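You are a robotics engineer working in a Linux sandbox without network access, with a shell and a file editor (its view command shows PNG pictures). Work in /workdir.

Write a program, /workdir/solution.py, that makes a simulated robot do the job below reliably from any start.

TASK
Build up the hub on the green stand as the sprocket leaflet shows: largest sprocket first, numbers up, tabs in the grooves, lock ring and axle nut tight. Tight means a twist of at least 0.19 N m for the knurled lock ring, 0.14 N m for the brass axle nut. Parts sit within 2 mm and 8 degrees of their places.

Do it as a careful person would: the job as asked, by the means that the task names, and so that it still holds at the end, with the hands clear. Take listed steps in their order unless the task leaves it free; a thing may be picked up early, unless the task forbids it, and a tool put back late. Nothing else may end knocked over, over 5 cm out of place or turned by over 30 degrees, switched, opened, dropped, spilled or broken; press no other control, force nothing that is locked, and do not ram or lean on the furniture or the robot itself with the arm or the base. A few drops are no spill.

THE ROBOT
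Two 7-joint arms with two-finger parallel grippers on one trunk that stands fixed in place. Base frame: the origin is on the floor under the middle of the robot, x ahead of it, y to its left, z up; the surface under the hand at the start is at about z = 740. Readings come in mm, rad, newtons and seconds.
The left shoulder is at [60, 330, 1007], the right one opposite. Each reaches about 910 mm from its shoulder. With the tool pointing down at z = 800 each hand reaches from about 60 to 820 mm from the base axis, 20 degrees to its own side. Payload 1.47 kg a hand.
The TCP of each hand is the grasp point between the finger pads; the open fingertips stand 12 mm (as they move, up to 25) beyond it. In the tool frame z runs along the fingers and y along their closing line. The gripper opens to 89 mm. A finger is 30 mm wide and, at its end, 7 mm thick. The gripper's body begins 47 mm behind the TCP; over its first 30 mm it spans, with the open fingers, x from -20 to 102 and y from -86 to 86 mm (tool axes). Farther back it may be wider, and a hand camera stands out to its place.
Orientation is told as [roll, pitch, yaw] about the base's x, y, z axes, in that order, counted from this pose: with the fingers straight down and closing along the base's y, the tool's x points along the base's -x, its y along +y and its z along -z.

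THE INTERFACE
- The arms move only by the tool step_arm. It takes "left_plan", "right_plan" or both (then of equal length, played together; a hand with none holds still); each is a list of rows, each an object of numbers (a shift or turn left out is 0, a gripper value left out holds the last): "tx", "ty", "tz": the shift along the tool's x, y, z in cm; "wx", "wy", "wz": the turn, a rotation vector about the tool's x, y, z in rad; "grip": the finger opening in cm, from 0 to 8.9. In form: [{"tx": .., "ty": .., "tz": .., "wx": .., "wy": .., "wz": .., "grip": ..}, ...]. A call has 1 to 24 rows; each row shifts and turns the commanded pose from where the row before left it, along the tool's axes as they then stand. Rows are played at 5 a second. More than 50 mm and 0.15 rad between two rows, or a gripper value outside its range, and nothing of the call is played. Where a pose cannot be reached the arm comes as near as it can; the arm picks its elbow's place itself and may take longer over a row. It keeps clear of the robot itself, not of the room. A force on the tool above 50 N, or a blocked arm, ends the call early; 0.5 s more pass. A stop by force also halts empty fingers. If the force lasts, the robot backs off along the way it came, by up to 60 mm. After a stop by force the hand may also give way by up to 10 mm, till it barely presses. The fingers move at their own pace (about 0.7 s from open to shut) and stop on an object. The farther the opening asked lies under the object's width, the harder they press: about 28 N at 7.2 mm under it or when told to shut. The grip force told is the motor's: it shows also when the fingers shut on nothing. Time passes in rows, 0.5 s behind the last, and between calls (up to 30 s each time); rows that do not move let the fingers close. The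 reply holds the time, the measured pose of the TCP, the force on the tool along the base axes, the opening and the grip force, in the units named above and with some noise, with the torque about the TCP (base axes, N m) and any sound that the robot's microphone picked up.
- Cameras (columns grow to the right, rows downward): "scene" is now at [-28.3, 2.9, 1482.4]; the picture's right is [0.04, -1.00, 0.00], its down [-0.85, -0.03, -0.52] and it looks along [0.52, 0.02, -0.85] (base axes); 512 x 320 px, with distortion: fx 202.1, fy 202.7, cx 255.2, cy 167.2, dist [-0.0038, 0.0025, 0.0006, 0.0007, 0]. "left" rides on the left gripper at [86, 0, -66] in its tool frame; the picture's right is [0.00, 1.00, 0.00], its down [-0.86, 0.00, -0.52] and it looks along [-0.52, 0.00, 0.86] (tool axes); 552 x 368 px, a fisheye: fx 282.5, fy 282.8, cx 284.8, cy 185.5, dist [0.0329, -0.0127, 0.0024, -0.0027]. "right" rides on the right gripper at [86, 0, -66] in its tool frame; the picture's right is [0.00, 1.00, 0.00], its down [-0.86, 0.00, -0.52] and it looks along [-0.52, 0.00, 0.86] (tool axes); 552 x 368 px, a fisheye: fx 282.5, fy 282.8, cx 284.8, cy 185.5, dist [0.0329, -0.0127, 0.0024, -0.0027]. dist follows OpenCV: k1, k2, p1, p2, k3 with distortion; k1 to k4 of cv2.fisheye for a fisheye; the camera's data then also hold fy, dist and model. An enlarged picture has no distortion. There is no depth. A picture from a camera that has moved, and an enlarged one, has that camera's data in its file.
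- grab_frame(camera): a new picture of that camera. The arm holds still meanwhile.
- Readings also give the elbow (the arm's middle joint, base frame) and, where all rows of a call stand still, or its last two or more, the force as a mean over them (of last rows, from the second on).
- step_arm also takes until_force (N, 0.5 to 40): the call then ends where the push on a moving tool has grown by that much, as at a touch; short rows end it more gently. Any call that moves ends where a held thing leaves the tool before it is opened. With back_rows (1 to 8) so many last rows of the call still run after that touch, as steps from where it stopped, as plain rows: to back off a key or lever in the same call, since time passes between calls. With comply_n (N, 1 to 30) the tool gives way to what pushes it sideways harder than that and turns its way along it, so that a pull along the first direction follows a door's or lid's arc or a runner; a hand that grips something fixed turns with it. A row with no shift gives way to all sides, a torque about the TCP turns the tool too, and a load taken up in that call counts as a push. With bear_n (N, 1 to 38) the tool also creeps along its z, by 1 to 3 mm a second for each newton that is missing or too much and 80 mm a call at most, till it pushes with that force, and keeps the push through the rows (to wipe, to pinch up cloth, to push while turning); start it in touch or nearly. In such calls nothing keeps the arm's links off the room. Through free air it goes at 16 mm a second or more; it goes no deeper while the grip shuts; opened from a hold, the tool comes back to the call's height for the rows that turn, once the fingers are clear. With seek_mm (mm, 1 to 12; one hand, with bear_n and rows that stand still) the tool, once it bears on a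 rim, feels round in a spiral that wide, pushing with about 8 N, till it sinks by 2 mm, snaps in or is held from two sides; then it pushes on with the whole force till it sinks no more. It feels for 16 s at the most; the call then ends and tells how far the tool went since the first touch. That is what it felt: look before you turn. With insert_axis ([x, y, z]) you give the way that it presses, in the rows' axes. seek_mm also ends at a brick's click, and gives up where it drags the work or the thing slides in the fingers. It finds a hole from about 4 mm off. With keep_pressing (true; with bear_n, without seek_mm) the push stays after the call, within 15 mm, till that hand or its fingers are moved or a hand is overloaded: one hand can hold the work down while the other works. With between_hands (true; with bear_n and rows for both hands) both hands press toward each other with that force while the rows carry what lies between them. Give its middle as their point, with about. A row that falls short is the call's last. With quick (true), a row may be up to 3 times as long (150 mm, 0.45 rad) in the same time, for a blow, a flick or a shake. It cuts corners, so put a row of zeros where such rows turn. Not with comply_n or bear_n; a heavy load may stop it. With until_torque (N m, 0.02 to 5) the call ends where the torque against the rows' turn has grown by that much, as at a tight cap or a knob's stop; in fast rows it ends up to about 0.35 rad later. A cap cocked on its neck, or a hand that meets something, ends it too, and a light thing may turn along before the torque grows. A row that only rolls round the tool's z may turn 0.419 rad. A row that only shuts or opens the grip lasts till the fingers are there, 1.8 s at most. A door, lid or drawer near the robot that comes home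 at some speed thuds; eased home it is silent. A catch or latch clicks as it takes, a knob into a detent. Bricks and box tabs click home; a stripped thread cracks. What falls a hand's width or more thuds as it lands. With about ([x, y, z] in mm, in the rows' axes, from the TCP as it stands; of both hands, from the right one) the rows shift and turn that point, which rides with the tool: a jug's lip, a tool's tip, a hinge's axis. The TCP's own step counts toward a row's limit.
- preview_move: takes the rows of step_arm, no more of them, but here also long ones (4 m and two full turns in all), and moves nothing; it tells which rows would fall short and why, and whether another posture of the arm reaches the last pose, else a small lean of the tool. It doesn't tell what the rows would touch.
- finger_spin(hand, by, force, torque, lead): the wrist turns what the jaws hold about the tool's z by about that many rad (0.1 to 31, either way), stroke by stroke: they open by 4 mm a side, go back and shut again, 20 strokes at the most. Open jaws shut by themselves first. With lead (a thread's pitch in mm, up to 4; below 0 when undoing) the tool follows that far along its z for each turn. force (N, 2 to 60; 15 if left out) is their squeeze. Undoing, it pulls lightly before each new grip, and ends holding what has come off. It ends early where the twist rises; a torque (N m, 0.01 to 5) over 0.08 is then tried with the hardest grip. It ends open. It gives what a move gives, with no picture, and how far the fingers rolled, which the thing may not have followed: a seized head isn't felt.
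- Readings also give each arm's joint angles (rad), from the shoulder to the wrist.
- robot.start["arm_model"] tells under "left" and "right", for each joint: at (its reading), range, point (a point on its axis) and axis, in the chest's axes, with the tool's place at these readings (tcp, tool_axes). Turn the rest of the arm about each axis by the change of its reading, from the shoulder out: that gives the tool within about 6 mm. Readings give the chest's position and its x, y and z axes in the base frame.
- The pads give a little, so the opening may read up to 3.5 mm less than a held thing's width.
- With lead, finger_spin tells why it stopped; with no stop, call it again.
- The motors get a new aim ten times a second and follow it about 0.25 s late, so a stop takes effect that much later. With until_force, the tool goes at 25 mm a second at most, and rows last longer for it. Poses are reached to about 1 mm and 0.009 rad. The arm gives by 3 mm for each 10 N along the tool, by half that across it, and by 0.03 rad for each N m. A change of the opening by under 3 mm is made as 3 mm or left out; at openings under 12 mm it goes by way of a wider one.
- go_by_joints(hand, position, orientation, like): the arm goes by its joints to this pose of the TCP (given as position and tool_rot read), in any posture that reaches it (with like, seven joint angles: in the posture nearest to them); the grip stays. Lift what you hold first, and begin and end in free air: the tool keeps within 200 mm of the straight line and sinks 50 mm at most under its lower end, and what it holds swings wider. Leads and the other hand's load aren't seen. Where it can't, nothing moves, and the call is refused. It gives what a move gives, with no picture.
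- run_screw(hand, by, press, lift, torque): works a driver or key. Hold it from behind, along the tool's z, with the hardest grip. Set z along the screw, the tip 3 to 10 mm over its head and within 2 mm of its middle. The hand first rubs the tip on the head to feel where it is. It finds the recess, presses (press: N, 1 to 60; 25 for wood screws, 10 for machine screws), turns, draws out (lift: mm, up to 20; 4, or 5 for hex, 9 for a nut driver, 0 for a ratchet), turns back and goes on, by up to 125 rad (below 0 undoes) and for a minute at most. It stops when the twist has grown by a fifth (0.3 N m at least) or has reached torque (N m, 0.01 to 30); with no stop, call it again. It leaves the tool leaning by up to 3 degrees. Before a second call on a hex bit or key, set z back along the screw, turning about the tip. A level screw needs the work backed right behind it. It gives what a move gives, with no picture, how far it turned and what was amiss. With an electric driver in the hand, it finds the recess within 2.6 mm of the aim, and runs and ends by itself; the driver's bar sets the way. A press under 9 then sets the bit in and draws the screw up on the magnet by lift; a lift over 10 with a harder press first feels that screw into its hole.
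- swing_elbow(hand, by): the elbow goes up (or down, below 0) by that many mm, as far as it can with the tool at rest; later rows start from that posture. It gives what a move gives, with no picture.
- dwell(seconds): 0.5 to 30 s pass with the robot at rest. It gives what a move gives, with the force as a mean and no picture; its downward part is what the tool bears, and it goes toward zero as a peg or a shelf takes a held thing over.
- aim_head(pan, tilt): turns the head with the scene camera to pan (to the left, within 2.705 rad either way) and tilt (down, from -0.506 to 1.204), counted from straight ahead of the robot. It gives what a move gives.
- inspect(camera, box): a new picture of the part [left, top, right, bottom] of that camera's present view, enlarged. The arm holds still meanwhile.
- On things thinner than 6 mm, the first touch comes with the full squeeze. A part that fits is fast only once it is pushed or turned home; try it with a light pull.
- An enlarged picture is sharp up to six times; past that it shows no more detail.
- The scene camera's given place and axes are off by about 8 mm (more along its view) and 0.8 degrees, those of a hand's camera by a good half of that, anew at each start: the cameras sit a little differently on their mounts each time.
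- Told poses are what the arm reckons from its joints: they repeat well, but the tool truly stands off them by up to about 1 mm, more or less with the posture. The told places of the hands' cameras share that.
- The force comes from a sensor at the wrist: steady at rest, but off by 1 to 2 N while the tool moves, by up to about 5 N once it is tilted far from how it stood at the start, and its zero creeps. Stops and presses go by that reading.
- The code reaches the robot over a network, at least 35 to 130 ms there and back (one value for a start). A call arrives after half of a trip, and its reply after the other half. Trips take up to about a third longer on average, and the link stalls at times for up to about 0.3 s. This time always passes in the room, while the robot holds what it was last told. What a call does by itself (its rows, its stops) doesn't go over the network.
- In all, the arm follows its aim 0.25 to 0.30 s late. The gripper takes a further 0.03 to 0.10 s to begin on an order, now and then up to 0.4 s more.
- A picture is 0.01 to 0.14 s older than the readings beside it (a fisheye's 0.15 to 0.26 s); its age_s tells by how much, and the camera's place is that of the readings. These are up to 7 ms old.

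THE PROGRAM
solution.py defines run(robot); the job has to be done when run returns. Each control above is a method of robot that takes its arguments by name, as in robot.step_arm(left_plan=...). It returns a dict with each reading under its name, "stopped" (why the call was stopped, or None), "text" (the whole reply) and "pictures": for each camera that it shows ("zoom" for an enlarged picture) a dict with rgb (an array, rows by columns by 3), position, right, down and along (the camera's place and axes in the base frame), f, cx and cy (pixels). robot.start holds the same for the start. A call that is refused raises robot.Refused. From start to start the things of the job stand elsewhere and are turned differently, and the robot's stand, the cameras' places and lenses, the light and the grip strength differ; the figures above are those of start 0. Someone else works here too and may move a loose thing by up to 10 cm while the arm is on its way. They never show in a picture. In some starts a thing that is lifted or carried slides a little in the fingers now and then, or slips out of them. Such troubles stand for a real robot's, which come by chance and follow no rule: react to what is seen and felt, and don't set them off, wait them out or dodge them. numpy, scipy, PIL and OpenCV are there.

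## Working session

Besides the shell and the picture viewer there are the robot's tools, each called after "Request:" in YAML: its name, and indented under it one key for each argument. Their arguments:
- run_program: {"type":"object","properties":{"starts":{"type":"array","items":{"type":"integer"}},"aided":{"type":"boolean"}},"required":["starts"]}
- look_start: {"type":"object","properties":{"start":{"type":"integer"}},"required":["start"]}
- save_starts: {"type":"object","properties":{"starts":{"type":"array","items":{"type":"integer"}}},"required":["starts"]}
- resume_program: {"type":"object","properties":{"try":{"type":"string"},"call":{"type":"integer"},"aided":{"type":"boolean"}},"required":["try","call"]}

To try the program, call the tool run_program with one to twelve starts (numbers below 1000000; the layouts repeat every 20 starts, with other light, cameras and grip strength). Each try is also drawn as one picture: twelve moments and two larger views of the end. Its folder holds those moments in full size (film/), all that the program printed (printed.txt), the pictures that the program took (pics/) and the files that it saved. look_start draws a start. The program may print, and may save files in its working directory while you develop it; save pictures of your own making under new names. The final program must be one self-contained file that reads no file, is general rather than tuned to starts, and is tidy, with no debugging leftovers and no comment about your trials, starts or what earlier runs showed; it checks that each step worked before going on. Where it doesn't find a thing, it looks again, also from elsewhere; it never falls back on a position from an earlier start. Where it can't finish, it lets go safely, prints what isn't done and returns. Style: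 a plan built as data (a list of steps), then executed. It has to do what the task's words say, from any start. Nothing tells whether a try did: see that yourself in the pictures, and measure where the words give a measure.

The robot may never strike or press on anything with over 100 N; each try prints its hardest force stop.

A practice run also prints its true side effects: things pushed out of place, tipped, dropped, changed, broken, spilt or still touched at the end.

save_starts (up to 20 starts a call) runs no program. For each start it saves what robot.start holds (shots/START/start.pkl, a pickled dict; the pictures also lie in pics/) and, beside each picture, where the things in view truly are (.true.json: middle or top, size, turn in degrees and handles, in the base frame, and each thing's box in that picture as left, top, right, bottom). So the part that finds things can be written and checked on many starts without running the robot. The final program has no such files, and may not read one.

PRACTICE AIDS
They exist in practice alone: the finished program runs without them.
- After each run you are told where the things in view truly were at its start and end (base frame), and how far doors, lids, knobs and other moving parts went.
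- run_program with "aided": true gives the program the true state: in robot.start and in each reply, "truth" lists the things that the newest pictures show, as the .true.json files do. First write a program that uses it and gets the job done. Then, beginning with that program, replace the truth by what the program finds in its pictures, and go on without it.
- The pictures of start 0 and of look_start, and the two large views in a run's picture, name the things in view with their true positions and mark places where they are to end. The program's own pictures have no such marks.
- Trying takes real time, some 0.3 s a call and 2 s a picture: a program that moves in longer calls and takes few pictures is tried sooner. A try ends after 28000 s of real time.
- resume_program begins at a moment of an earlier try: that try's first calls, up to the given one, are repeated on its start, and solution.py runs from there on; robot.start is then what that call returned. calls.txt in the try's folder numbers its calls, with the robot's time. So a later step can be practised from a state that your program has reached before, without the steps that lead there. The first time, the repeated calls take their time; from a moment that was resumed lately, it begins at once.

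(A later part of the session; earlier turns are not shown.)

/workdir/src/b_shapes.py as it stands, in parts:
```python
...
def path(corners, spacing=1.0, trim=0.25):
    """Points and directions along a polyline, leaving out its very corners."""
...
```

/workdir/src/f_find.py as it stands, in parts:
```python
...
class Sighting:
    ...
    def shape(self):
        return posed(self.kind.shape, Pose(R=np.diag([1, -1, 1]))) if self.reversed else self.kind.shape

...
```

Request:
run_program:
  starts: [515,610,611,612,613,614,615,616,617,618,619]

```text
start 515: the program ran to its end; ended at 1185 s after 531 calls; force stops 0; side effects: none; picture: runs/064_start515/film.png
truly, at the start (base frame, mm): spoke guard middle [618.0, 270.0, 762.0], turned -90.0 degrees; twenty-eight-tooth sprocket middle [622.0, 120.0, 762.0], turned -90.0 degrees; spacer ring middle [402.0, 182.0, 760.0], turned -90.0 degrees; twenty-four-tooth sprocket middle [625.0, -340.0, 762.0], turned -90.0 degrees; spacer ring middle [408.0, 112.0, 760.0], turned -90.0 degrees; twenty-one-tooth sprocket middle [460.0, 265.0, 762.0], turned -90.0 degrees; spacer ring middle [408.0, 42.0, 760.0], turned -90.0 degrees; nineteen-tooth sprocket middle [635.0, -210.0, 762.0], turned -90.0 degrees; spacer ring middle [408.0, -122.0, 760.0], turned -90.0 degrees; seventeen-tooth sprocket middle [495.0, 139.0, 762.0], turned -90.0 degrees; spacer ring middle [415.0, -190.0, 760.0], turned -90.0 degrees; fifteen-tooth sprocket middle [535.0, -191.0, 762.0], turned -90.0 degrees; spacer ring middle [418.0, -258.0, 760.0], turned -90.0 degrees; thirteen-tooth sprocket middle [412.0, -41.0, 762.0], turned -90.0 degrees; spacer ring middle [430.0, -326.0, 760.0], turned -90.0 degrees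; twelve-tooth sprocket middle [518.0, -286.0, 762.0], turned -90.0 degrees
truly, at the end (base frame, mm): spoke guard middle [535.0, -40.0, 838.0], turned -89.0 degrees; twenty-eight-tooth sprocket middle [535.0, -40.0, 840.0], turned -90.0 degrees; spacer ring middle [535.0, -40.0, 842.0], turned -90.0 degrees; twenty-four-tooth sprocket middle [535.0, -40.0, 845.0], turned -90.0 degrees; spacer ring middle [535.0, -40.0, 847.0], turned -91.0 degrees; twenty-one-tooth sprocket middle [535.0, -40.0, 850.0], turned -90.0 degrees; spacer ring middle [535.0, -40.0, 852.0], turned -90.0 degrees; nineteen-tooth sprocket middle [535.0, -40.0, 855.0], turned -90.0 degrees; spacer ring middle [535.0, -41.0, 857.0], turned -90.0 degrees; seventeen-tooth sprocket middle [535.0, -41.0, 859.0], turned -90.0 degrees; spacer ring middle [535.0, -41.0, 862.0], turned -90.0 degrees; fifteen-tooth sprocket middle [535.0, -41.0, 864.0], turned -90.0 degrees; spacer ring middle [535.0, -41.0, 867.0], turned -90.0 degrees; thirteen-tooth sprocket middle [535.0, -41.0, 869.0], turned -90.0 degrees; spacer ring middle [535.0, -41.0, 872.0], turned -89.0 degrees; twelve-tooth sprocket middle [535.0, -41.0, 874.0], turned -90.0 degrees
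the hub is built up, with the lock ring and the axle nut tight

start 610: the program ran to its end; ended at 1241 s after 540 calls; force stops 0; side effects: none; picture: runs/064_start610/film.png
truly, at the start (base frame, mm): spoke guard middle [468.0, 270.0, 762.0], turned -90.0 degrees; twenty-eight-tooth sprocket middle [472.0, 120.0, 762.0], turned -90.0 degrees; spacer ring middle [252.0, 181.0, 760.0], turned -90.0 degrees; twenty-four-tooth sprocket middle [475.0, -340.0, 762.0], turned -90.0 degrees; spacer ring middle [258.0, 111.0, 760.0], turned -90.0 degrees; twenty-one-tooth sprocket middle [310.0, 265.0, 762.0], turned -90.0 degrees; spacer ring middle [258.0, 41.0, 760.0], turned -90.0 degrees; nineteen-tooth sprocket middle [485.0, -210.0, 762.0], turned -90.0 degrees; spacer ring middle [258.0, -123.0, 760.0], turned -90.0 degrees; seventeen-tooth sprocket middle [345.0, 139.0, 762.0], turned -90.0 degrees; spacer ring middle [265.0, -191.0, 760.0], turned -90.0 degrees; fifteen-tooth sprocket middle [385.0, -191.0, 762.0], turned -90.0 degrees; spacer ring middle [268.0, -259.0, 760.0], turned -90.0 degrees; thirteen-tooth sprocket middle [262.0, -41.0, 762.0], turned -90.0 degrees; spacer ring middle [280.0, -327.0, 760.0], turned -90.0 degrees; twelve-tooth sprocket middle [368.0, -286.0, 762.0], turned -90.0 degrees
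truly, at the end (base frame, mm): spoke guard middle [385.0, -40.0, 838.0], turned -90.0 degrees; twenty-eight-tooth sprocket middle [385.0, -40.0, 840.0], turned -90.0 degrees; spacer ring middle [385.0, -40.0, 842.0], turned -91.0 degrees; twenty-four-tooth sprocket middle [385.0, -40.0, 845.0], turned -90.0 degrees; spacer ring middle [385.0, -40.0, 847.0], turned -90.0 degrees; twenty-one-tooth sprocket middle [385.0, -40.0, 850.0], turned -90.0 degrees; spacer ring middle [385.0, -40.0, 852.0], turned -90.0 degrees; nineteen-tooth sprocket middle [385.0, -40.0, 855.0], turned -90.0 degrees; spacer ring middle [385.0, -40.0, 857.0], turned -90.0 degrees; seventeen-tooth sprocket middle [385.0, -41.0, 859.0], turned -90.0 degrees; spacer ring middle [385.0, -41.0, 862.0], turned -90.0 degrees; fifteen-tooth sprocket middle [385.0, -41.0, 864.0], turned -90.0 degrees; spacer ring middle [385.0, -40.0, 867.0], turned -90.0 degrees; thirteen-tooth sprocket middle [385.0, -41.0, 869.0], turned -91.0 degrees; spacer ring middle [385.0, -40.0, 872.0], turned -91.0 degrees; twelve-tooth sprocket middle [385.0, -41.0, 874.0], turned -90.0 degrees
the hub is built up, with the lock ring and the axle nut tight

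start 611: the program ran to its end; ended at 1217 s after 579 calls; force stops 0; side effects: none; picture: runs/064_start611/film.png
truly, at the start (base frame, mm): spoke guard middle [618.0, 320.0, 762.0], turned -90.0 degrees; twenty-eight-tooth sprocket middle [622.0, 170.0, 762.0], turned -90.0 degrees; spacer ring middle [402.0, 232.0, 760.0], turned -90.0 degrees; twenty-four-tooth sprocket middle [625.0, -290.0, 762.0], turned -90.0 degrees; spacer ring middle [408.0, 162.0, 760.0], turned -90.0 degrees; twenty-one-tooth sprocket middle [460.0, 315.0, 762.0], turned -90.0 degrees; spacer ring middle [408.0, 92.0, 760.0], turned -90.0 degrees; nineteen-tooth sprocket middle [635.0, -160.0, 762.0], turned -90.0 degrees; spacer ring middle [408.0, -72.0, 760.0], turned -90.0 degrees; seventeen-tooth sprocket middle [495.0, 189.0, 762.0], turned -90.0 degrees; spacer ring middle [415.0, -140.0, 760.0], turned -90.0 degrees; fifteen-tooth sprocket middle [535.0, -141.0, 762.0], turned -90.0 degrees; spacer ring middle [418.0, -208.0, 760.0], turned -90.0 degrees; thirteen-tooth sprocket middle [412.0, 9.0, 762.0], turned -90.0 degrees; spacer ring middle [430.0, -276.0, 760.0], turned -90.0 degrees; twelve-tooth sprocket middle [518.0, -236.0, 762.0], turned -90.0 degrees
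truly, at the end (base frame, mm): spoke guard middle [535.0, 10.0, 838.0], turned -90.0 degrees; twenty-eight-tooth sprocket middle [535.0, 10.0, 840.0], turned -90.0 degrees; spacer ring middle [535.0, 10.0, 842.0], turned -89.0 degrees; twenty-four-tooth sprocket middle [535.0, 10.0, 845.0], turned -90.0 degrees; spacer ring middle [535.0, 9.0, 847.0], turned -91.0 degrees; twenty-one-tooth sprocket middle [535.0, 10.0, 850.0], turned -90.0 degrees; spacer ring middle [535.0, 10.0, 852.0], turned -91.0 degrees; nineteen-tooth sprocket middle [535.0, 10.0, 855.0], turned -90.0 degrees; spacer ring middle [535.0, 10.0, 857.0], turned -90.0 degrees; seventeen-tooth sprocket middle [535.0, 9.0, 859.0], turned -90.0 degrees; spacer ring middle [535.0, 10.0, 862.0], turned -90.0 degrees; fifteen-tooth sprocket middle [535.0, 9.0, 864.0], turned -90.0 degrees; spacer ring middle [535.0, 10.0, 867.0], turned -90.0 degrees; thirteen-tooth sprocket middle [535.0, 9.0, 869.0], turned -89.0 degrees; spacer ring middle [535.0, 10.0, 872.0], turned -91.0 degrees; twelve-tooth sprocket middle [499.0, -249.0, 774.0], turned -80.0 degrees
trying again: the fingers did not close on the 12-tooth sprocket as they should
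giving up: the 12-tooth sprocket is nowhere to be seen within reach
not fitted: 12-tooth sprocket, lock ring, sleeve, axle nut

start 612: the program ran to its end; ended at 1225 s after 538 calls; force stops 0; side effects: none; picture: runs/064_start612/film.png
truly, at the start (base frame, mm): spoke guard middle [618.0, 220.0, 762.0], turned -90.0 degrees; twenty-eight-tooth sprocket middle [622.0, 70.0, 762.0], turned -90.0 degrees; spacer ring middle [402.0, 131.0, 760.0], turned -90.0 degrees; twenty-four-tooth sprocket middle [625.0, -390.0, 762.0], turned -90.0 degrees; spacer ring middle [408.0, 61.0, 760.0], turned -90.0 degrees; twenty-one-tooth sprocket middle [460.0, 215.0, 762.0], turned -90.0 degrees; spacer ring middle [408.0, -9.0, 760.0], turned -90.0 degrees; nineteen-tooth sprocket middle [635.0, -260.0, 762.0], turned -90.0 degrees; spacer ring middle [408.0, -173.0, 760.0], turned -90.0 degrees; seventeen-tooth sprocket middle [495.0, 89.0, 762.0], turned -90.0 degrees; spacer ring middle [415.0, -241.0, 760.0], turned -90.0 degrees; fifteen-tooth sprocket middle [535.0, -241.0, 762.0], turned -90.0 degrees; spacer ring middle [418.0, -309.0, 760.0], turned -90.0 degrees; thirteen-tooth sprocket middle [412.0, -91.0, 762.0], turned -90.0 degrees; spacer ring middle [430.0, -377.0, 760.0], turned -90.0 degrees; twelve-tooth sprocket middle [518.0, -336.0, 762.0], turned -90.0 degrees
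truly, at the end (base frame, mm): spoke guard middle [535.0, -90.0, 838.0], turned -90.0 degrees; twenty-eight-tooth sprocket middle [535.0, -90.0, 840.0], turned -90.0 degrees; spacer ring middle [535.0, -90.0, 842.0], turned -90.0 degrees; twenty-four-tooth sprocket middle [535.0, -90.0, 845.0], turned -90.0 degrees; spacer ring middle [535.0, -91.0, 847.0], turned -90.0 degrees; twenty-one-tooth sprocket middle [535.0, -90.0, 850.0], turned -90.0 degrees; spacer ring middle [535.0, -91.0, 852.0], turned -90.0 degrees; nineteen-tooth sprocket middle [535.0, -90.0, 855.0], turned -90.0 degrees; spacer ring middle [535.0, -90.0, 857.0], turned -90.0 degrees; seventeen-tooth sprocket middle [535.0, -91.0, 859.0], turned -90.0 degrees; spacer ring middle [535.0, -91.0, 862.0], turned -90.0 degrees; fifteen-tooth sprocket middle [535.0, -91.0, 864.0], turned -91.0 degrees; spacer ring middle [535.0, -90.0, 867.0], turned -91.0 degrees; thirteen-tooth sprocket middle [535.0, -91.0, 869.0], turned -91.0 degrees; spacer ring middle [535.0, -91.0, 872.0], turned -91.0 degrees; twelve-tooth sprocket middle [535.0, -91.0, 874.0], turned -90.0 degrees
the hub is built up, with the lock ring and the axle nut tight

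start 613: the program ran to its end; ended at 1233 s after 548 calls; force stops 0; side effects: none; picture: runs/064_start613/film.png
truly, at the start (base frame, mm): spoke guard middle [468.0, 320.0, 762.0], turned -90.0 degrees; twenty-eight-tooth sprocket middle [472.0, 170.0, 762.0], turned -90.0 degrees; spacer ring middle [252.0, 231.0, 760.0], turned -90.0 degrees; twenty-four-tooth sprocket middle [475.0, -290.0, 762.0], turned -90.0 degrees; spacer ring middle [258.0, 161.0, 760.0], turned -90.0 degrees; twenty-one-tooth sprocket middle [310.0, 315.0, 762.0], turned -90.0 degrees; spacer ring middle [258.0, 91.0, 760.0], turned -90.0 degrees; nineteen-tooth sprocket middle [485.0, -160.0, 762.0], turned -90.0 degrees; spacer ring middle [258.0, -73.0, 760.0], turned -90.0 degrees; seventeen-tooth sprocket middle [345.0, 189.0, 762.0], turned -90.0 degrees; spacer ring middle [265.0, -141.0, 760.0], turned -90.0 degrees; fifteen-tooth sprocket middle [385.0, -141.0, 762.0], turned -90.0 degrees; spacer ring middle [268.0, -209.0, 760.0], turned -90.0 degrees; thirteen-tooth sprocket middle [262.0, 9.0, 762.0], turned -90.0 degrees; spacer ring middle [280.0, -277.0, 760.0], turned -90.0 degrees; twelve-tooth sprocket middle [368.0, -236.0, 762.0], turned -90.0 degrees
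truly, at the end (base frame, mm): spoke guard middle [385.0, 10.0, 838.0], turned -90.0 degrees; twenty-eight-tooth sprocket middle [385.0, 10.0, 840.0], turned -90.0 degrees; spacer ring middle [385.0, 10.0, 842.0], turned -90.0 degrees; twenty-four-tooth sprocket middle [385.0, 10.0, 845.0], turned -91.0 degrees; spacer ring middle [385.0, 10.0, 847.0], turned -90.0 degrees; twenty-one-tooth sprocket middle [385.0, 10.0, 850.0], turned -91.0 degrees; spacer ring middle [385.0, 9.0, 852.0], turned -91.0 degrees; nineteen-tooth sprocket middle [385.0, 10.0, 855.0], turned -91.0 degrees; spacer ring middle [385.0, 10.0, 857.0], turned -91.0 degrees; seventeen-tooth sprocket middle [385.0, 9.0, 859.0], turned -91.0 degrees; spacer ring middle [385.0, 10.0, 862.0], turned -90.0 degrees; fifteen-tooth sprocket middle [385.0, 9.0, 864.0], turned -90.0 degrees; spacer ring middle [385.0, 10.0, 867.0], turned -90.0 degrees; thirteen-tooth sprocket middle [385.0, 9.0, 869.0], turned -90.0 degrees; spacer ring middle [385.0, 9.0, 872.0], turned -93.0 degrees; twelve-tooth sprocket middle [385.0, 9.0, 874.0], turned -90.0 degrees
the hub is built up, with the lock ring and the axle nut tight

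start 614: the program ran to its end; ended at 1521 s after 690 calls; force stops 0; side effects: none; picture: runs/064_start614/film.png
truly, at the start (base frame, mm): spoke guard middle [468.0, 320.0, 762.0], turned -90.0 degrees; twenty-eight-tooth sprocket middle [472.0, 170.0, 762.0], turned -90.0 degrees; spacer ring middle [252.0, 231.0, 760.0], turned -90.0 degrees; twenty-four-tooth sprocket middle [475.0, -290.0, 762.0], turned -90.0 degrees; spacer ring middle [258.0, 161.0, 760.0], turned -90.0 degrees; twenty-one-tooth sprocket middle [310.0, 315.0, 762.0], turned -90.0 degrees; spacer ring middle [258.0, 91.0, 760.0], turned -90.0 degrees; nineteen-tooth sprocket middle [485.0, -160.0, 762.0], turned -90.0 degrees; spacer ring middle [258.0, -73.0, 760.0], turned -90.0 degrees; seventeen-tooth sprocket middle [345.0, 189.0, 762.0], turned -90.0 degrees; spacer ring middle [265.0, -141.0, 760.0], turned -90.0 degrees; fifteen-tooth sprocket middle [385.0, -141.0, 762.0], turned -90.0 degrees; spacer ring middle [268.0, -209.0, 760.0], turned -90.0 degrees; thirteen-tooth sprocket middle [262.0, 9.0, 762.0], turned -90.0 degrees; spacer ring middle [280.0, -277.0, 760.0], turned -90.0 degrees; twelve-tooth sprocket middle [368.0, -236.0, 762.0], turned -90.0 degrees
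truly, at the end (base frame, mm): spoke guard middle [385.0, 10.0, 838.0], turned -91.0 degrees; twenty-eight-tooth sprocket middle [385.0, 10.0, 840.0], turned -90.0 degrees; spacer ring middle [385.0, 9.0, 842.0], turned -90.0 degrees; twenty-four-tooth sprocket middle [385.0, 10.0, 845.0], turned -90.0 degrees; spacer ring middle [385.0, 9.0, 847.0], turned -86.0 degrees; twenty-one-tooth sprocket middle [385.0, 10.0, 850.0], turned -90.0 degrees; spacer ring middle [385.0, 9.0, 852.0], turned -90.0 degrees; nineteen-tooth sprocket middle [385.0, 10.0, 855.0], turned -89.0 degrees; spacer ring middle [385.0, 9.0, 857.0], turned -90.0 degrees; seventeen-tooth sprocket middle [385.0, 9.0, 859.0], turned -90.0 degrees; spacer ring middle [385.0, 10.0, 862.0], turned -91.0 degrees; fifteen-tooth sprocket middle [385.0, 9.0, 864.0], turned -91.0 degrees; spacer ring middle [385.0, 10.0, 867.0], turned -91.0 degrees; thirteen-tooth sprocket middle [385.0, 9.0, 869.0], turned -90.0 degrees; spacer ring middle [385.0, 9.0, 872.0], turned -91.0 degrees; twelve-tooth sprocket middle [385.0, 10.0, 874.0], turned -90.0 degrees
giving up: the axle nut is nowhere to be seen within reach
not fitted: axle nut

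start 615: the program ran to its end; ended at 1311 s after 611 calls; force stops 0; side effects: none; picture: runs/064_start615/film.png
truly, at the start (base frame, mm): spoke guard middle [618.0, 270.0, 762.0], turned -90.0 degrees; twenty-eight-tooth sprocket middle [622.0, 120.0, 762.0], turned -90.0 degrees; spacer ring middle [402.0, 181.0, 760.0], turned -90.0 degrees; twenty-four-tooth sprocket middle [625.0, -340.0, 762.0], turned -90.0 degrees; spacer ring middle [408.0, 111.0, 760.0], turned -90.0 degrees; twenty-one-tooth sprocket middle [460.0, 265.0, 762.0], turned -90.0 degrees; spacer ring middle [408.0, 41.0, 760.0], turned -90.0 degrees; nineteen-tooth sprocket middle [635.0, -210.0, 762.0], turned -90.0 degrees; spacer ring middle [408.0, -123.0, 760.0], turned -90.0 degrees; seventeen-tooth sprocket middle [495.0, 139.0, 762.0], turned -90.0 degrees; spacer ring middle [415.0, -191.0, 760.0], turned -90.0 degrees; fifteen-tooth sprocket middle [535.0, -191.0, 762.0], turned -90.0 degrees; spacer ring middle [418.0, -259.0, 760.0], turned -90.0 degrees; thirteen-tooth sprocket middle [412.0, -41.0, 762.0], turned -90.0 degrees; spacer ring middle [430.0, -327.0, 760.0], turned -90.0 degrees; twelve-tooth sprocket middle [518.0, -286.0, 762.0], turned -90.0 degrees
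truly, at the end (base frame, mm): spoke guard middle [534.0, -40.0, 838.0], turned -91.0 degrees; twenty-eight-tooth sprocket middle [534.0, -40.0, 840.0], turned -90.0 degrees; spacer ring middle [534.0, -40.0, 842.0], turned -90.0 degrees; twenty-four-tooth sprocket middle [534.0, -40.0, 845.0], turned -91.0 degrees; spacer ring middle [534.0, -41.0, 847.0], turned -91.0 degrees; twenty-one-tooth sprocket middle [534.0, -40.0, 850.0], turned -90.0 degrees; spacer ring middle [534.0, -41.0, 852.0], turned -90.0 degrees; nineteen-tooth sprocket middle [534.0, -40.0, 855.0], turned -90.0 degrees; spacer ring middle [534.0, -41.0, 857.0], turned -91.0 degrees; seventeen-tooth sprocket middle [534.0, -41.0, 859.0], turned -90.0 degrees; spacer ring middle [535.0, -40.0, 862.0], turned -91.0 degrees; fifteen-tooth sprocket middle [534.0, -41.0, 864.0], turned -91.0 degrees; spacer ring middle [535.0, -41.0, 867.0], turned -91.0 degrees; thirteen-tooth sprocket middle [534.0, -41.0, 869.0], turned -91.0 degrees; spacer ring middle [534.0, -41.0, 872.0], turned -91.0 degrees; twelve-tooth sprocket middle [535.0, -41.0, 874.0], turned -90.0 degrees
trying again: the axle nut slipped out
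trying again: the part slipped out of the right hand
trying again: the fingers do not get down to the axle nut
trying again: the fingers do not get down to the axle nut
trying again: the fingers do not get down to the axle nut
the hub is built up, with the lock ring and the axle nut tight

start 616: the program ran to its end; ended at 1204 s after 539 calls; force stops 0; side effects: none; picture: runs/064_start616/film.png
truly, at the start (base frame, mm): spoke guard middle [518.0, 270.0, 762.0], turned -90.0 degrees; twenty-eight-tooth sprocket middle [522.0, 120.0, 762.0], turned -90.0 degrees; spacer ring middle [302.0, 181.0, 760.0], turned -90.0 degrees; twenty-four-tooth sprocket middle [525.0, -340.0, 762.0], turned -90.0 degrees; spacer ring middle [308.0, 111.0, 760.0], turned -90.0 degrees; twenty-one-tooth sprocket middle [360.0, 265.0, 762.0], turned -90.0 degrees; spacer ring middle [308.0, 41.0, 760.0], turned -90.0 degrees; nineteen-tooth sprocket middle [535.0, -210.0, 762.0], turned -90.0 degrees; spacer ring middle [308.0, -123.0, 760.0], turned -90.0 degrees; seventeen-tooth sprocket middle [395.0, 139.0, 762.0], turned -90.0 degrees; spacer ring middle [315.0, -191.0, 760.0], turned -90.0 degrees; fifteen-tooth sprocket middle [435.0, -191.0, 762.0], turned -90.0 degrees; spacer ring middle [318.0, -259.0, 760.0], turned -90.0 degrees; thirteen-tooth sprocket middle [312.0, -41.0, 762.0], turned -90.0 degrees; spacer ring middle [330.0, -327.0, 760.0], turned -90.0 degrees; twelve-tooth sprocket middle [418.0, -286.0, 762.0], turned -90.0 degrees
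truly, at the end (base frame, mm): spoke guard middle [435.0, -39.0, 838.0], turned -90.0 degrees; twenty-eight-tooth sprocket middle [435.0, -40.0, 840.0], turned -90.0 degrees; spacer ring middle [435.0, -41.0, 842.0], turned -91.0 degrees; twenty-four-tooth sprocket middle [435.0, -40.0, 845.0], turned -90.0 degrees; spacer ring middle [435.0, -40.0, 847.0], turned -90.0 degrees; twenty-one-tooth sprocket middle [435.0, -40.0, 850.0], turned -90.0 degrees; spacer ring middle [435.0, -40.0, 852.0], turned -90.0 degrees; nineteen-tooth sprocket middle [435.0, -40.0, 855.0], turned -90.0 degrees; spacer ring middle [435.0, -41.0, 857.0], turned -89.0 degrees; seventeen-tooth sprocket middle [435.0, -41.0, 859.0], turned -90.0 degrees; spacer ring middle [435.0, -40.0, 862.0], turned -90.0 degrees; fifteen-tooth sprocket middle [435.0, -41.0, 864.0], turned -90.0 degrees; spacer ring middle [435.0, -41.0, 867.0], turned -90.0 degrees; thirteen-tooth sprocket middle [435.0, -41.0, 869.0], turned -90.0 degrees; spacer ring middle [435.0, -41.0, 872.0], turned -90.0 degrees; twelve-tooth sprocket middle [435.0, -41.0, 874.0], turned -90.0 degrees
the hub is built up, with the lock ring and the axle nut tight

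start 617: the program ran to its end; ended at 1186 s after 549 calls; force stops 0; side effects: none; picture: runs/064_start617/film.png
truly, at the start (base frame, mm): spoke guard middle [468.0, 270.0, 762.0], turned -90.0 degrees; twenty-eight-tooth sprocket middle [472.0, 120.0, 762.0], turned -90.0 degrees; spacer ring middle [252.0, 181.0, 760.0], turned -90.0 degrees; twenty-four-tooth sprocket middle [475.0, -340.0, 762.0], turned -90.0 degrees; spacer ring middle [258.0, 111.0, 760.0], turned -90.0 degrees; twenty-one-tooth sprocket middle [310.0, 265.0, 762.0], turned -90.0 degrees; spacer ring middle [258.0, 41.0, 760.0], turned -90.0 degrees; nineteen-tooth sprocket middle [485.0, -210.0, 762.0], turned -90.0 degrees; spacer ring middle [258.0, -123.0, 760.0], turned -90.0 degrees; seventeen-tooth sprocket middle [345.0, 139.0, 762.0], turned -90.0 degrees; spacer ring middle [265.0, -191.0, 760.0], turned -90.0 degrees; fifteen-tooth sprocket middle [385.0, -191.0, 762.0], turned -90.0 degrees; spacer ring middle [268.0, -259.0, 760.0], turned -90.0 degrees; thirteen-tooth sprocket middle [262.0, -41.0, 762.0], turned -90.0 degrees; spacer ring middle [280.0, -327.0, 760.0], turned -90.0 degrees; twelve-tooth sprocket middle [368.0, -286.0, 762.0], turned -90.0 degrees
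truly, at the end (base frame, mm): spoke guard middle [385.0, -40.0, 838.0], turned -90.0 degrees; twenty-eight-tooth sprocket middle [385.0, -40.0, 840.0], turned -90.0 degrees; spacer ring middle [385.0, -41.0, 842.0], turned -90.0 degrees; twenty-four-tooth sprocket middle [385.0, -40.0, 845.0], turned -90.0 degrees; spacer ring middle [385.0, -40.0, 847.0], turned -90.0 degrees; twenty-one-tooth sprocket middle [385.0, -40.0, 850.0], turned -90.0 degrees; spacer ring middle [385.0, -41.0, 852.0], turned -90.0 degrees; nineteen-tooth sprocket middle [385.0, -40.0, 855.0], turned -90.0 degrees; spacer ring middle [385.0, -41.0, 857.0], turned -90.0 degrees; seventeen-tooth sprocket middle [385.0, -41.0, 859.0], turned -91.0 degrees; spacer ring middle [385.0, -41.0, 862.0], turned -90.0 degrees; fifteen-tooth sprocket middle [385.0, -41.0, 864.0], turned -90.0 degrees; spacer ring middle [385.0, -40.0, 867.0], turned -90.0 degrees; thirteen-tooth sprocket middle [385.0, -41.0, 869.0], turned -91.0 degrees; spacer ring middle [385.0, -40.0, 872.0], turned -91.0 degrees; twelve-tooth sprocket middle [385.0, -41.0, 874.0], turned -91.0 degrees
the hub is built up, with the lock ring and the axle nut tight

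start 618: the program ran to its end; ended at 1190 s after 540 calls; force stops 0; side effects: none; picture: runs/064_start618/film.png
truly, at the start (base frame, mm): spoke guard middle [518.0, 270.0, 762.0], turned -90.0 degrees; twenty-eight-tooth sprocket middle [522.0, 120.0, 762.0], turned -90.0 degrees; spacer ring middle [302.0, 181.0, 760.0], turned -90.0 degrees; twenty-four-tooth sprocket middle [525.0, -340.0, 762.0], turned -90.0 degrees; spacer ring middle [308.0, 111.0, 760.0], turned -90.0 degrees; twenty-one-tooth sprocket middle [360.0, 265.0, 762.0], turned -90.0 degrees; spacer ring middle [308.0, 41.0, 760.0], turned -90.0 degrees; nineteen-tooth sprocket middle [535.0, -210.0, 762.0], turned -90.0 degrees; spacer ring middle [308.0, -123.0, 760.0], turned -90.0 degrees; seventeen-tooth sprocket middle [395.0, 139.0, 762.0], turned -90.0 degrees; spacer ring middle [315.0, -191.0, 760.0], turned -90.0 degrees; fifteen-tooth sprocket middle [435.0, -191.0, 762.0], turned -90.0 degrees; spacer ring middle [318.0, -259.0, 760.0], turned -90.0 degrees; thirteen-tooth sprocket middle [312.0, -41.0, 762.0], turned -90.0 degrees; spacer ring middle [330.0, -327.0, 760.0], turned -90.0 degrees; twelve-tooth sprocket middle [418.0, -286.0, 762.0], turned -90.0 degrees
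truly, at the end (base frame, mm): spoke guard middle [435.0, -40.0, 838.0], turned -90.0 degrees; twenty-eight-tooth sprocket middle [435.0, -40.0, 840.0], turned -90.0 degrees; spacer ring middle [435.0, -41.0, 842.0], turned -90.0 degrees; twenty-four-tooth sprocket middle [435.0, -40.0, 845.0], turned -90.0 degrees; spacer ring middle [435.0, -40.0, 847.0], turned -90.0 degrees; twenty-one-tooth sprocket middle [435.0, -40.0, 850.0], turned -91.0 degrees; spacer ring middle [435.0, -40.0, 852.0], turned -90.0 degrees; nineteen-tooth sprocket middle [435.0, -40.0, 855.0], turned -90.0 degrees; spacer ring middle [435.0, -41.0, 857.0], turned -92.0 degrees; seventeen-tooth sprocket middle [435.0, -41.0, 859.0], turned -90.0 degrees; spacer ring middle [435.0, -40.0, 862.0], turned -90.0 degrees; fifteen-tooth sprocket middle [435.0, -41.0, 864.0], turned -91.0 degrees; spacer ring middle [436.0, -41.0, 867.0], turned -91.0 degrees; thirteen-tooth sprocket middle [435.0, -41.0, 869.0], turned -90.0 degrees; spacer ring middle [436.0, -41.0, 872.0], turned -90.0 degrees; twelve-tooth sprocket middle [435.0, -41.0, 874.0], turned -90.0 degrees
the hub is built up, with the lock ring and the axle nut tight

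start 619: the program ran to its end; ended at 1225 s after 541 calls; force stops 0; side effects: none; picture: runs/064_start619/film.png
truly, at the start (base frame, mm): spoke guard middle [618.0, 270.0, 762.0], turned -90.0 degrees; twenty-eight-tooth sprocket middle [622.0, 120.0, 762.0], turned -90.0 degrees; spacer ring middle [402.0, 182.0, 760.0], turned -90.0 degrees; twenty-four-tooth sprocket middle [625.0, -340.0, 762.0], turned -90.0 degrees; spacer ring middle [408.0, 112.0, 760.0], turned -90.0 degrees; twenty-one-tooth sprocket middle [460.0, 265.0, 762.0], turned -90.0 degrees; spacer ring middle [408.0, 42.0, 760.0], turned -90.0 degrees; nineteen-tooth sprocket middle [635.0, -210.0, 762.0], turned -90.0 degrees; spacer ring middle [408.0, -122.0, 760.0], turned -90.0 degrees; seventeen-tooth sprocket middle [495.0, 139.0, 762.0], turned -90.0 degrees; spacer ring middle [415.0, -190.0, 760.0], turned -90.0 degrees; fifteen-tooth sprocket middle [535.0, -191.0, 762.0], turned -90.0 degrees; spacer ring middle [418.0, -258.0, 760.0], turned -90.0 degrees; thirteen-tooth sprocket middle [412.0, -41.0, 762.0], turned -90.0 degrees; spacer ring middle [430.0, -326.0, 760.0], turned -90.0 degrees; twelve-tooth sprocket middle [518.0, -286.0, 762.0], turned -90.0 degrees
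truly, at the end (base frame, mm): spoke guard middle [535.0, -40.0, 838.0], turned -91.0 degrees; twenty-eight-tooth sprocket middle [535.0, -40.0, 840.0], turned -91.0 degrees; spacer ring middle [535.0, -41.0, 842.0], turned -91.0 degrees; twenty-four-tooth sprocket middle [535.0, -40.0, 845.0], turned -91.0 degrees; spacer ring middle [535.0, -40.0, 847.0], turned -91.0 degrees; twenty-one-tooth sprocket middle [535.0, -40.0, 850.0], turned -91.0 degrees; spacer ring middle [535.0, -40.0, 852.0], turned -90.0 degrees; nineteen-tooth sprocket middle [535.0, -40.0, 855.0], turned -90.0 degrees; spacer ring middle [535.0, -41.0, 857.0], turned -91.0 degrees; seventeen-tooth sprocket middle [535.0, -41.0, 859.0], turned -91.0 degrees; spacer ring middle [535.0, -41.0, 862.0], turned -91.0 degrees; fifteen-tooth sprocket middle [535.0, -41.0, 864.0], turned -90.0 degrees; spacer ring middle [535.0, -41.0, 867.0], turned -90.0 degrees; thirteen-tooth sprocket middle [535.0, -41.0, 869.0], turned -89.0 degrees; spacer ring middle [535.0, -41.0, 872.0], turned -90.0 degrees; twelve-tooth sprocket middle [535.0, -41.0, 874.0], turned -90.0 degrees
the hub is built up, with the lock ring and the axle nut tight
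```

```bash
cd /workdir; cat > dev/sheet2.py <<'EOF'
import cv2,glob,json,numpy as np,os,sys
run,a,b,out=sys.argv[1],int(sys.argv[2]),int(sys.argv[3]),sys.argv[4]; S=int(sys.argv[5]) if len(sys.argv)>5 else 200; C=1600//S
fs=sorted(glob.glob(f'/workdir/runs/{run}/pics/*.png'))[a:b or None]; ims=[]
for f in fs:
    im=cv2.imread(f); k=S/max(im.shape[:2]); im=cv2.resize(im,None,fx=k,fy=k,interpolation=cv2.INTER_AREA); W=np.zeros((S,S,3),np.uint8); W[:im.shape[0],:im.shape[1]]=im[:S,:S]; cv2.putText(W,os.path.basename(f)[:3],(4,18),0,0.6,(0,255,255),2); ims.append(W)
ims+=[ims[0]*0]*(-len(ims)%C); cv2.imwrite(out,np.vstack([np.hstack(ims[i:i+C]) for i in range(0,len(ims),C)]))
EOF
python3 dev/sheet2.py 064_start611 -48 -24 /tmp/a.png; python3 dev/sheet2.py 064_start614 -52 -20 /tmp/b.png; grep -c . runs/064_start614/calls.txt; grep finger_spin runs/064_start614/calls.txt
```

```text
690
534 1142.7 s finger_spin
```

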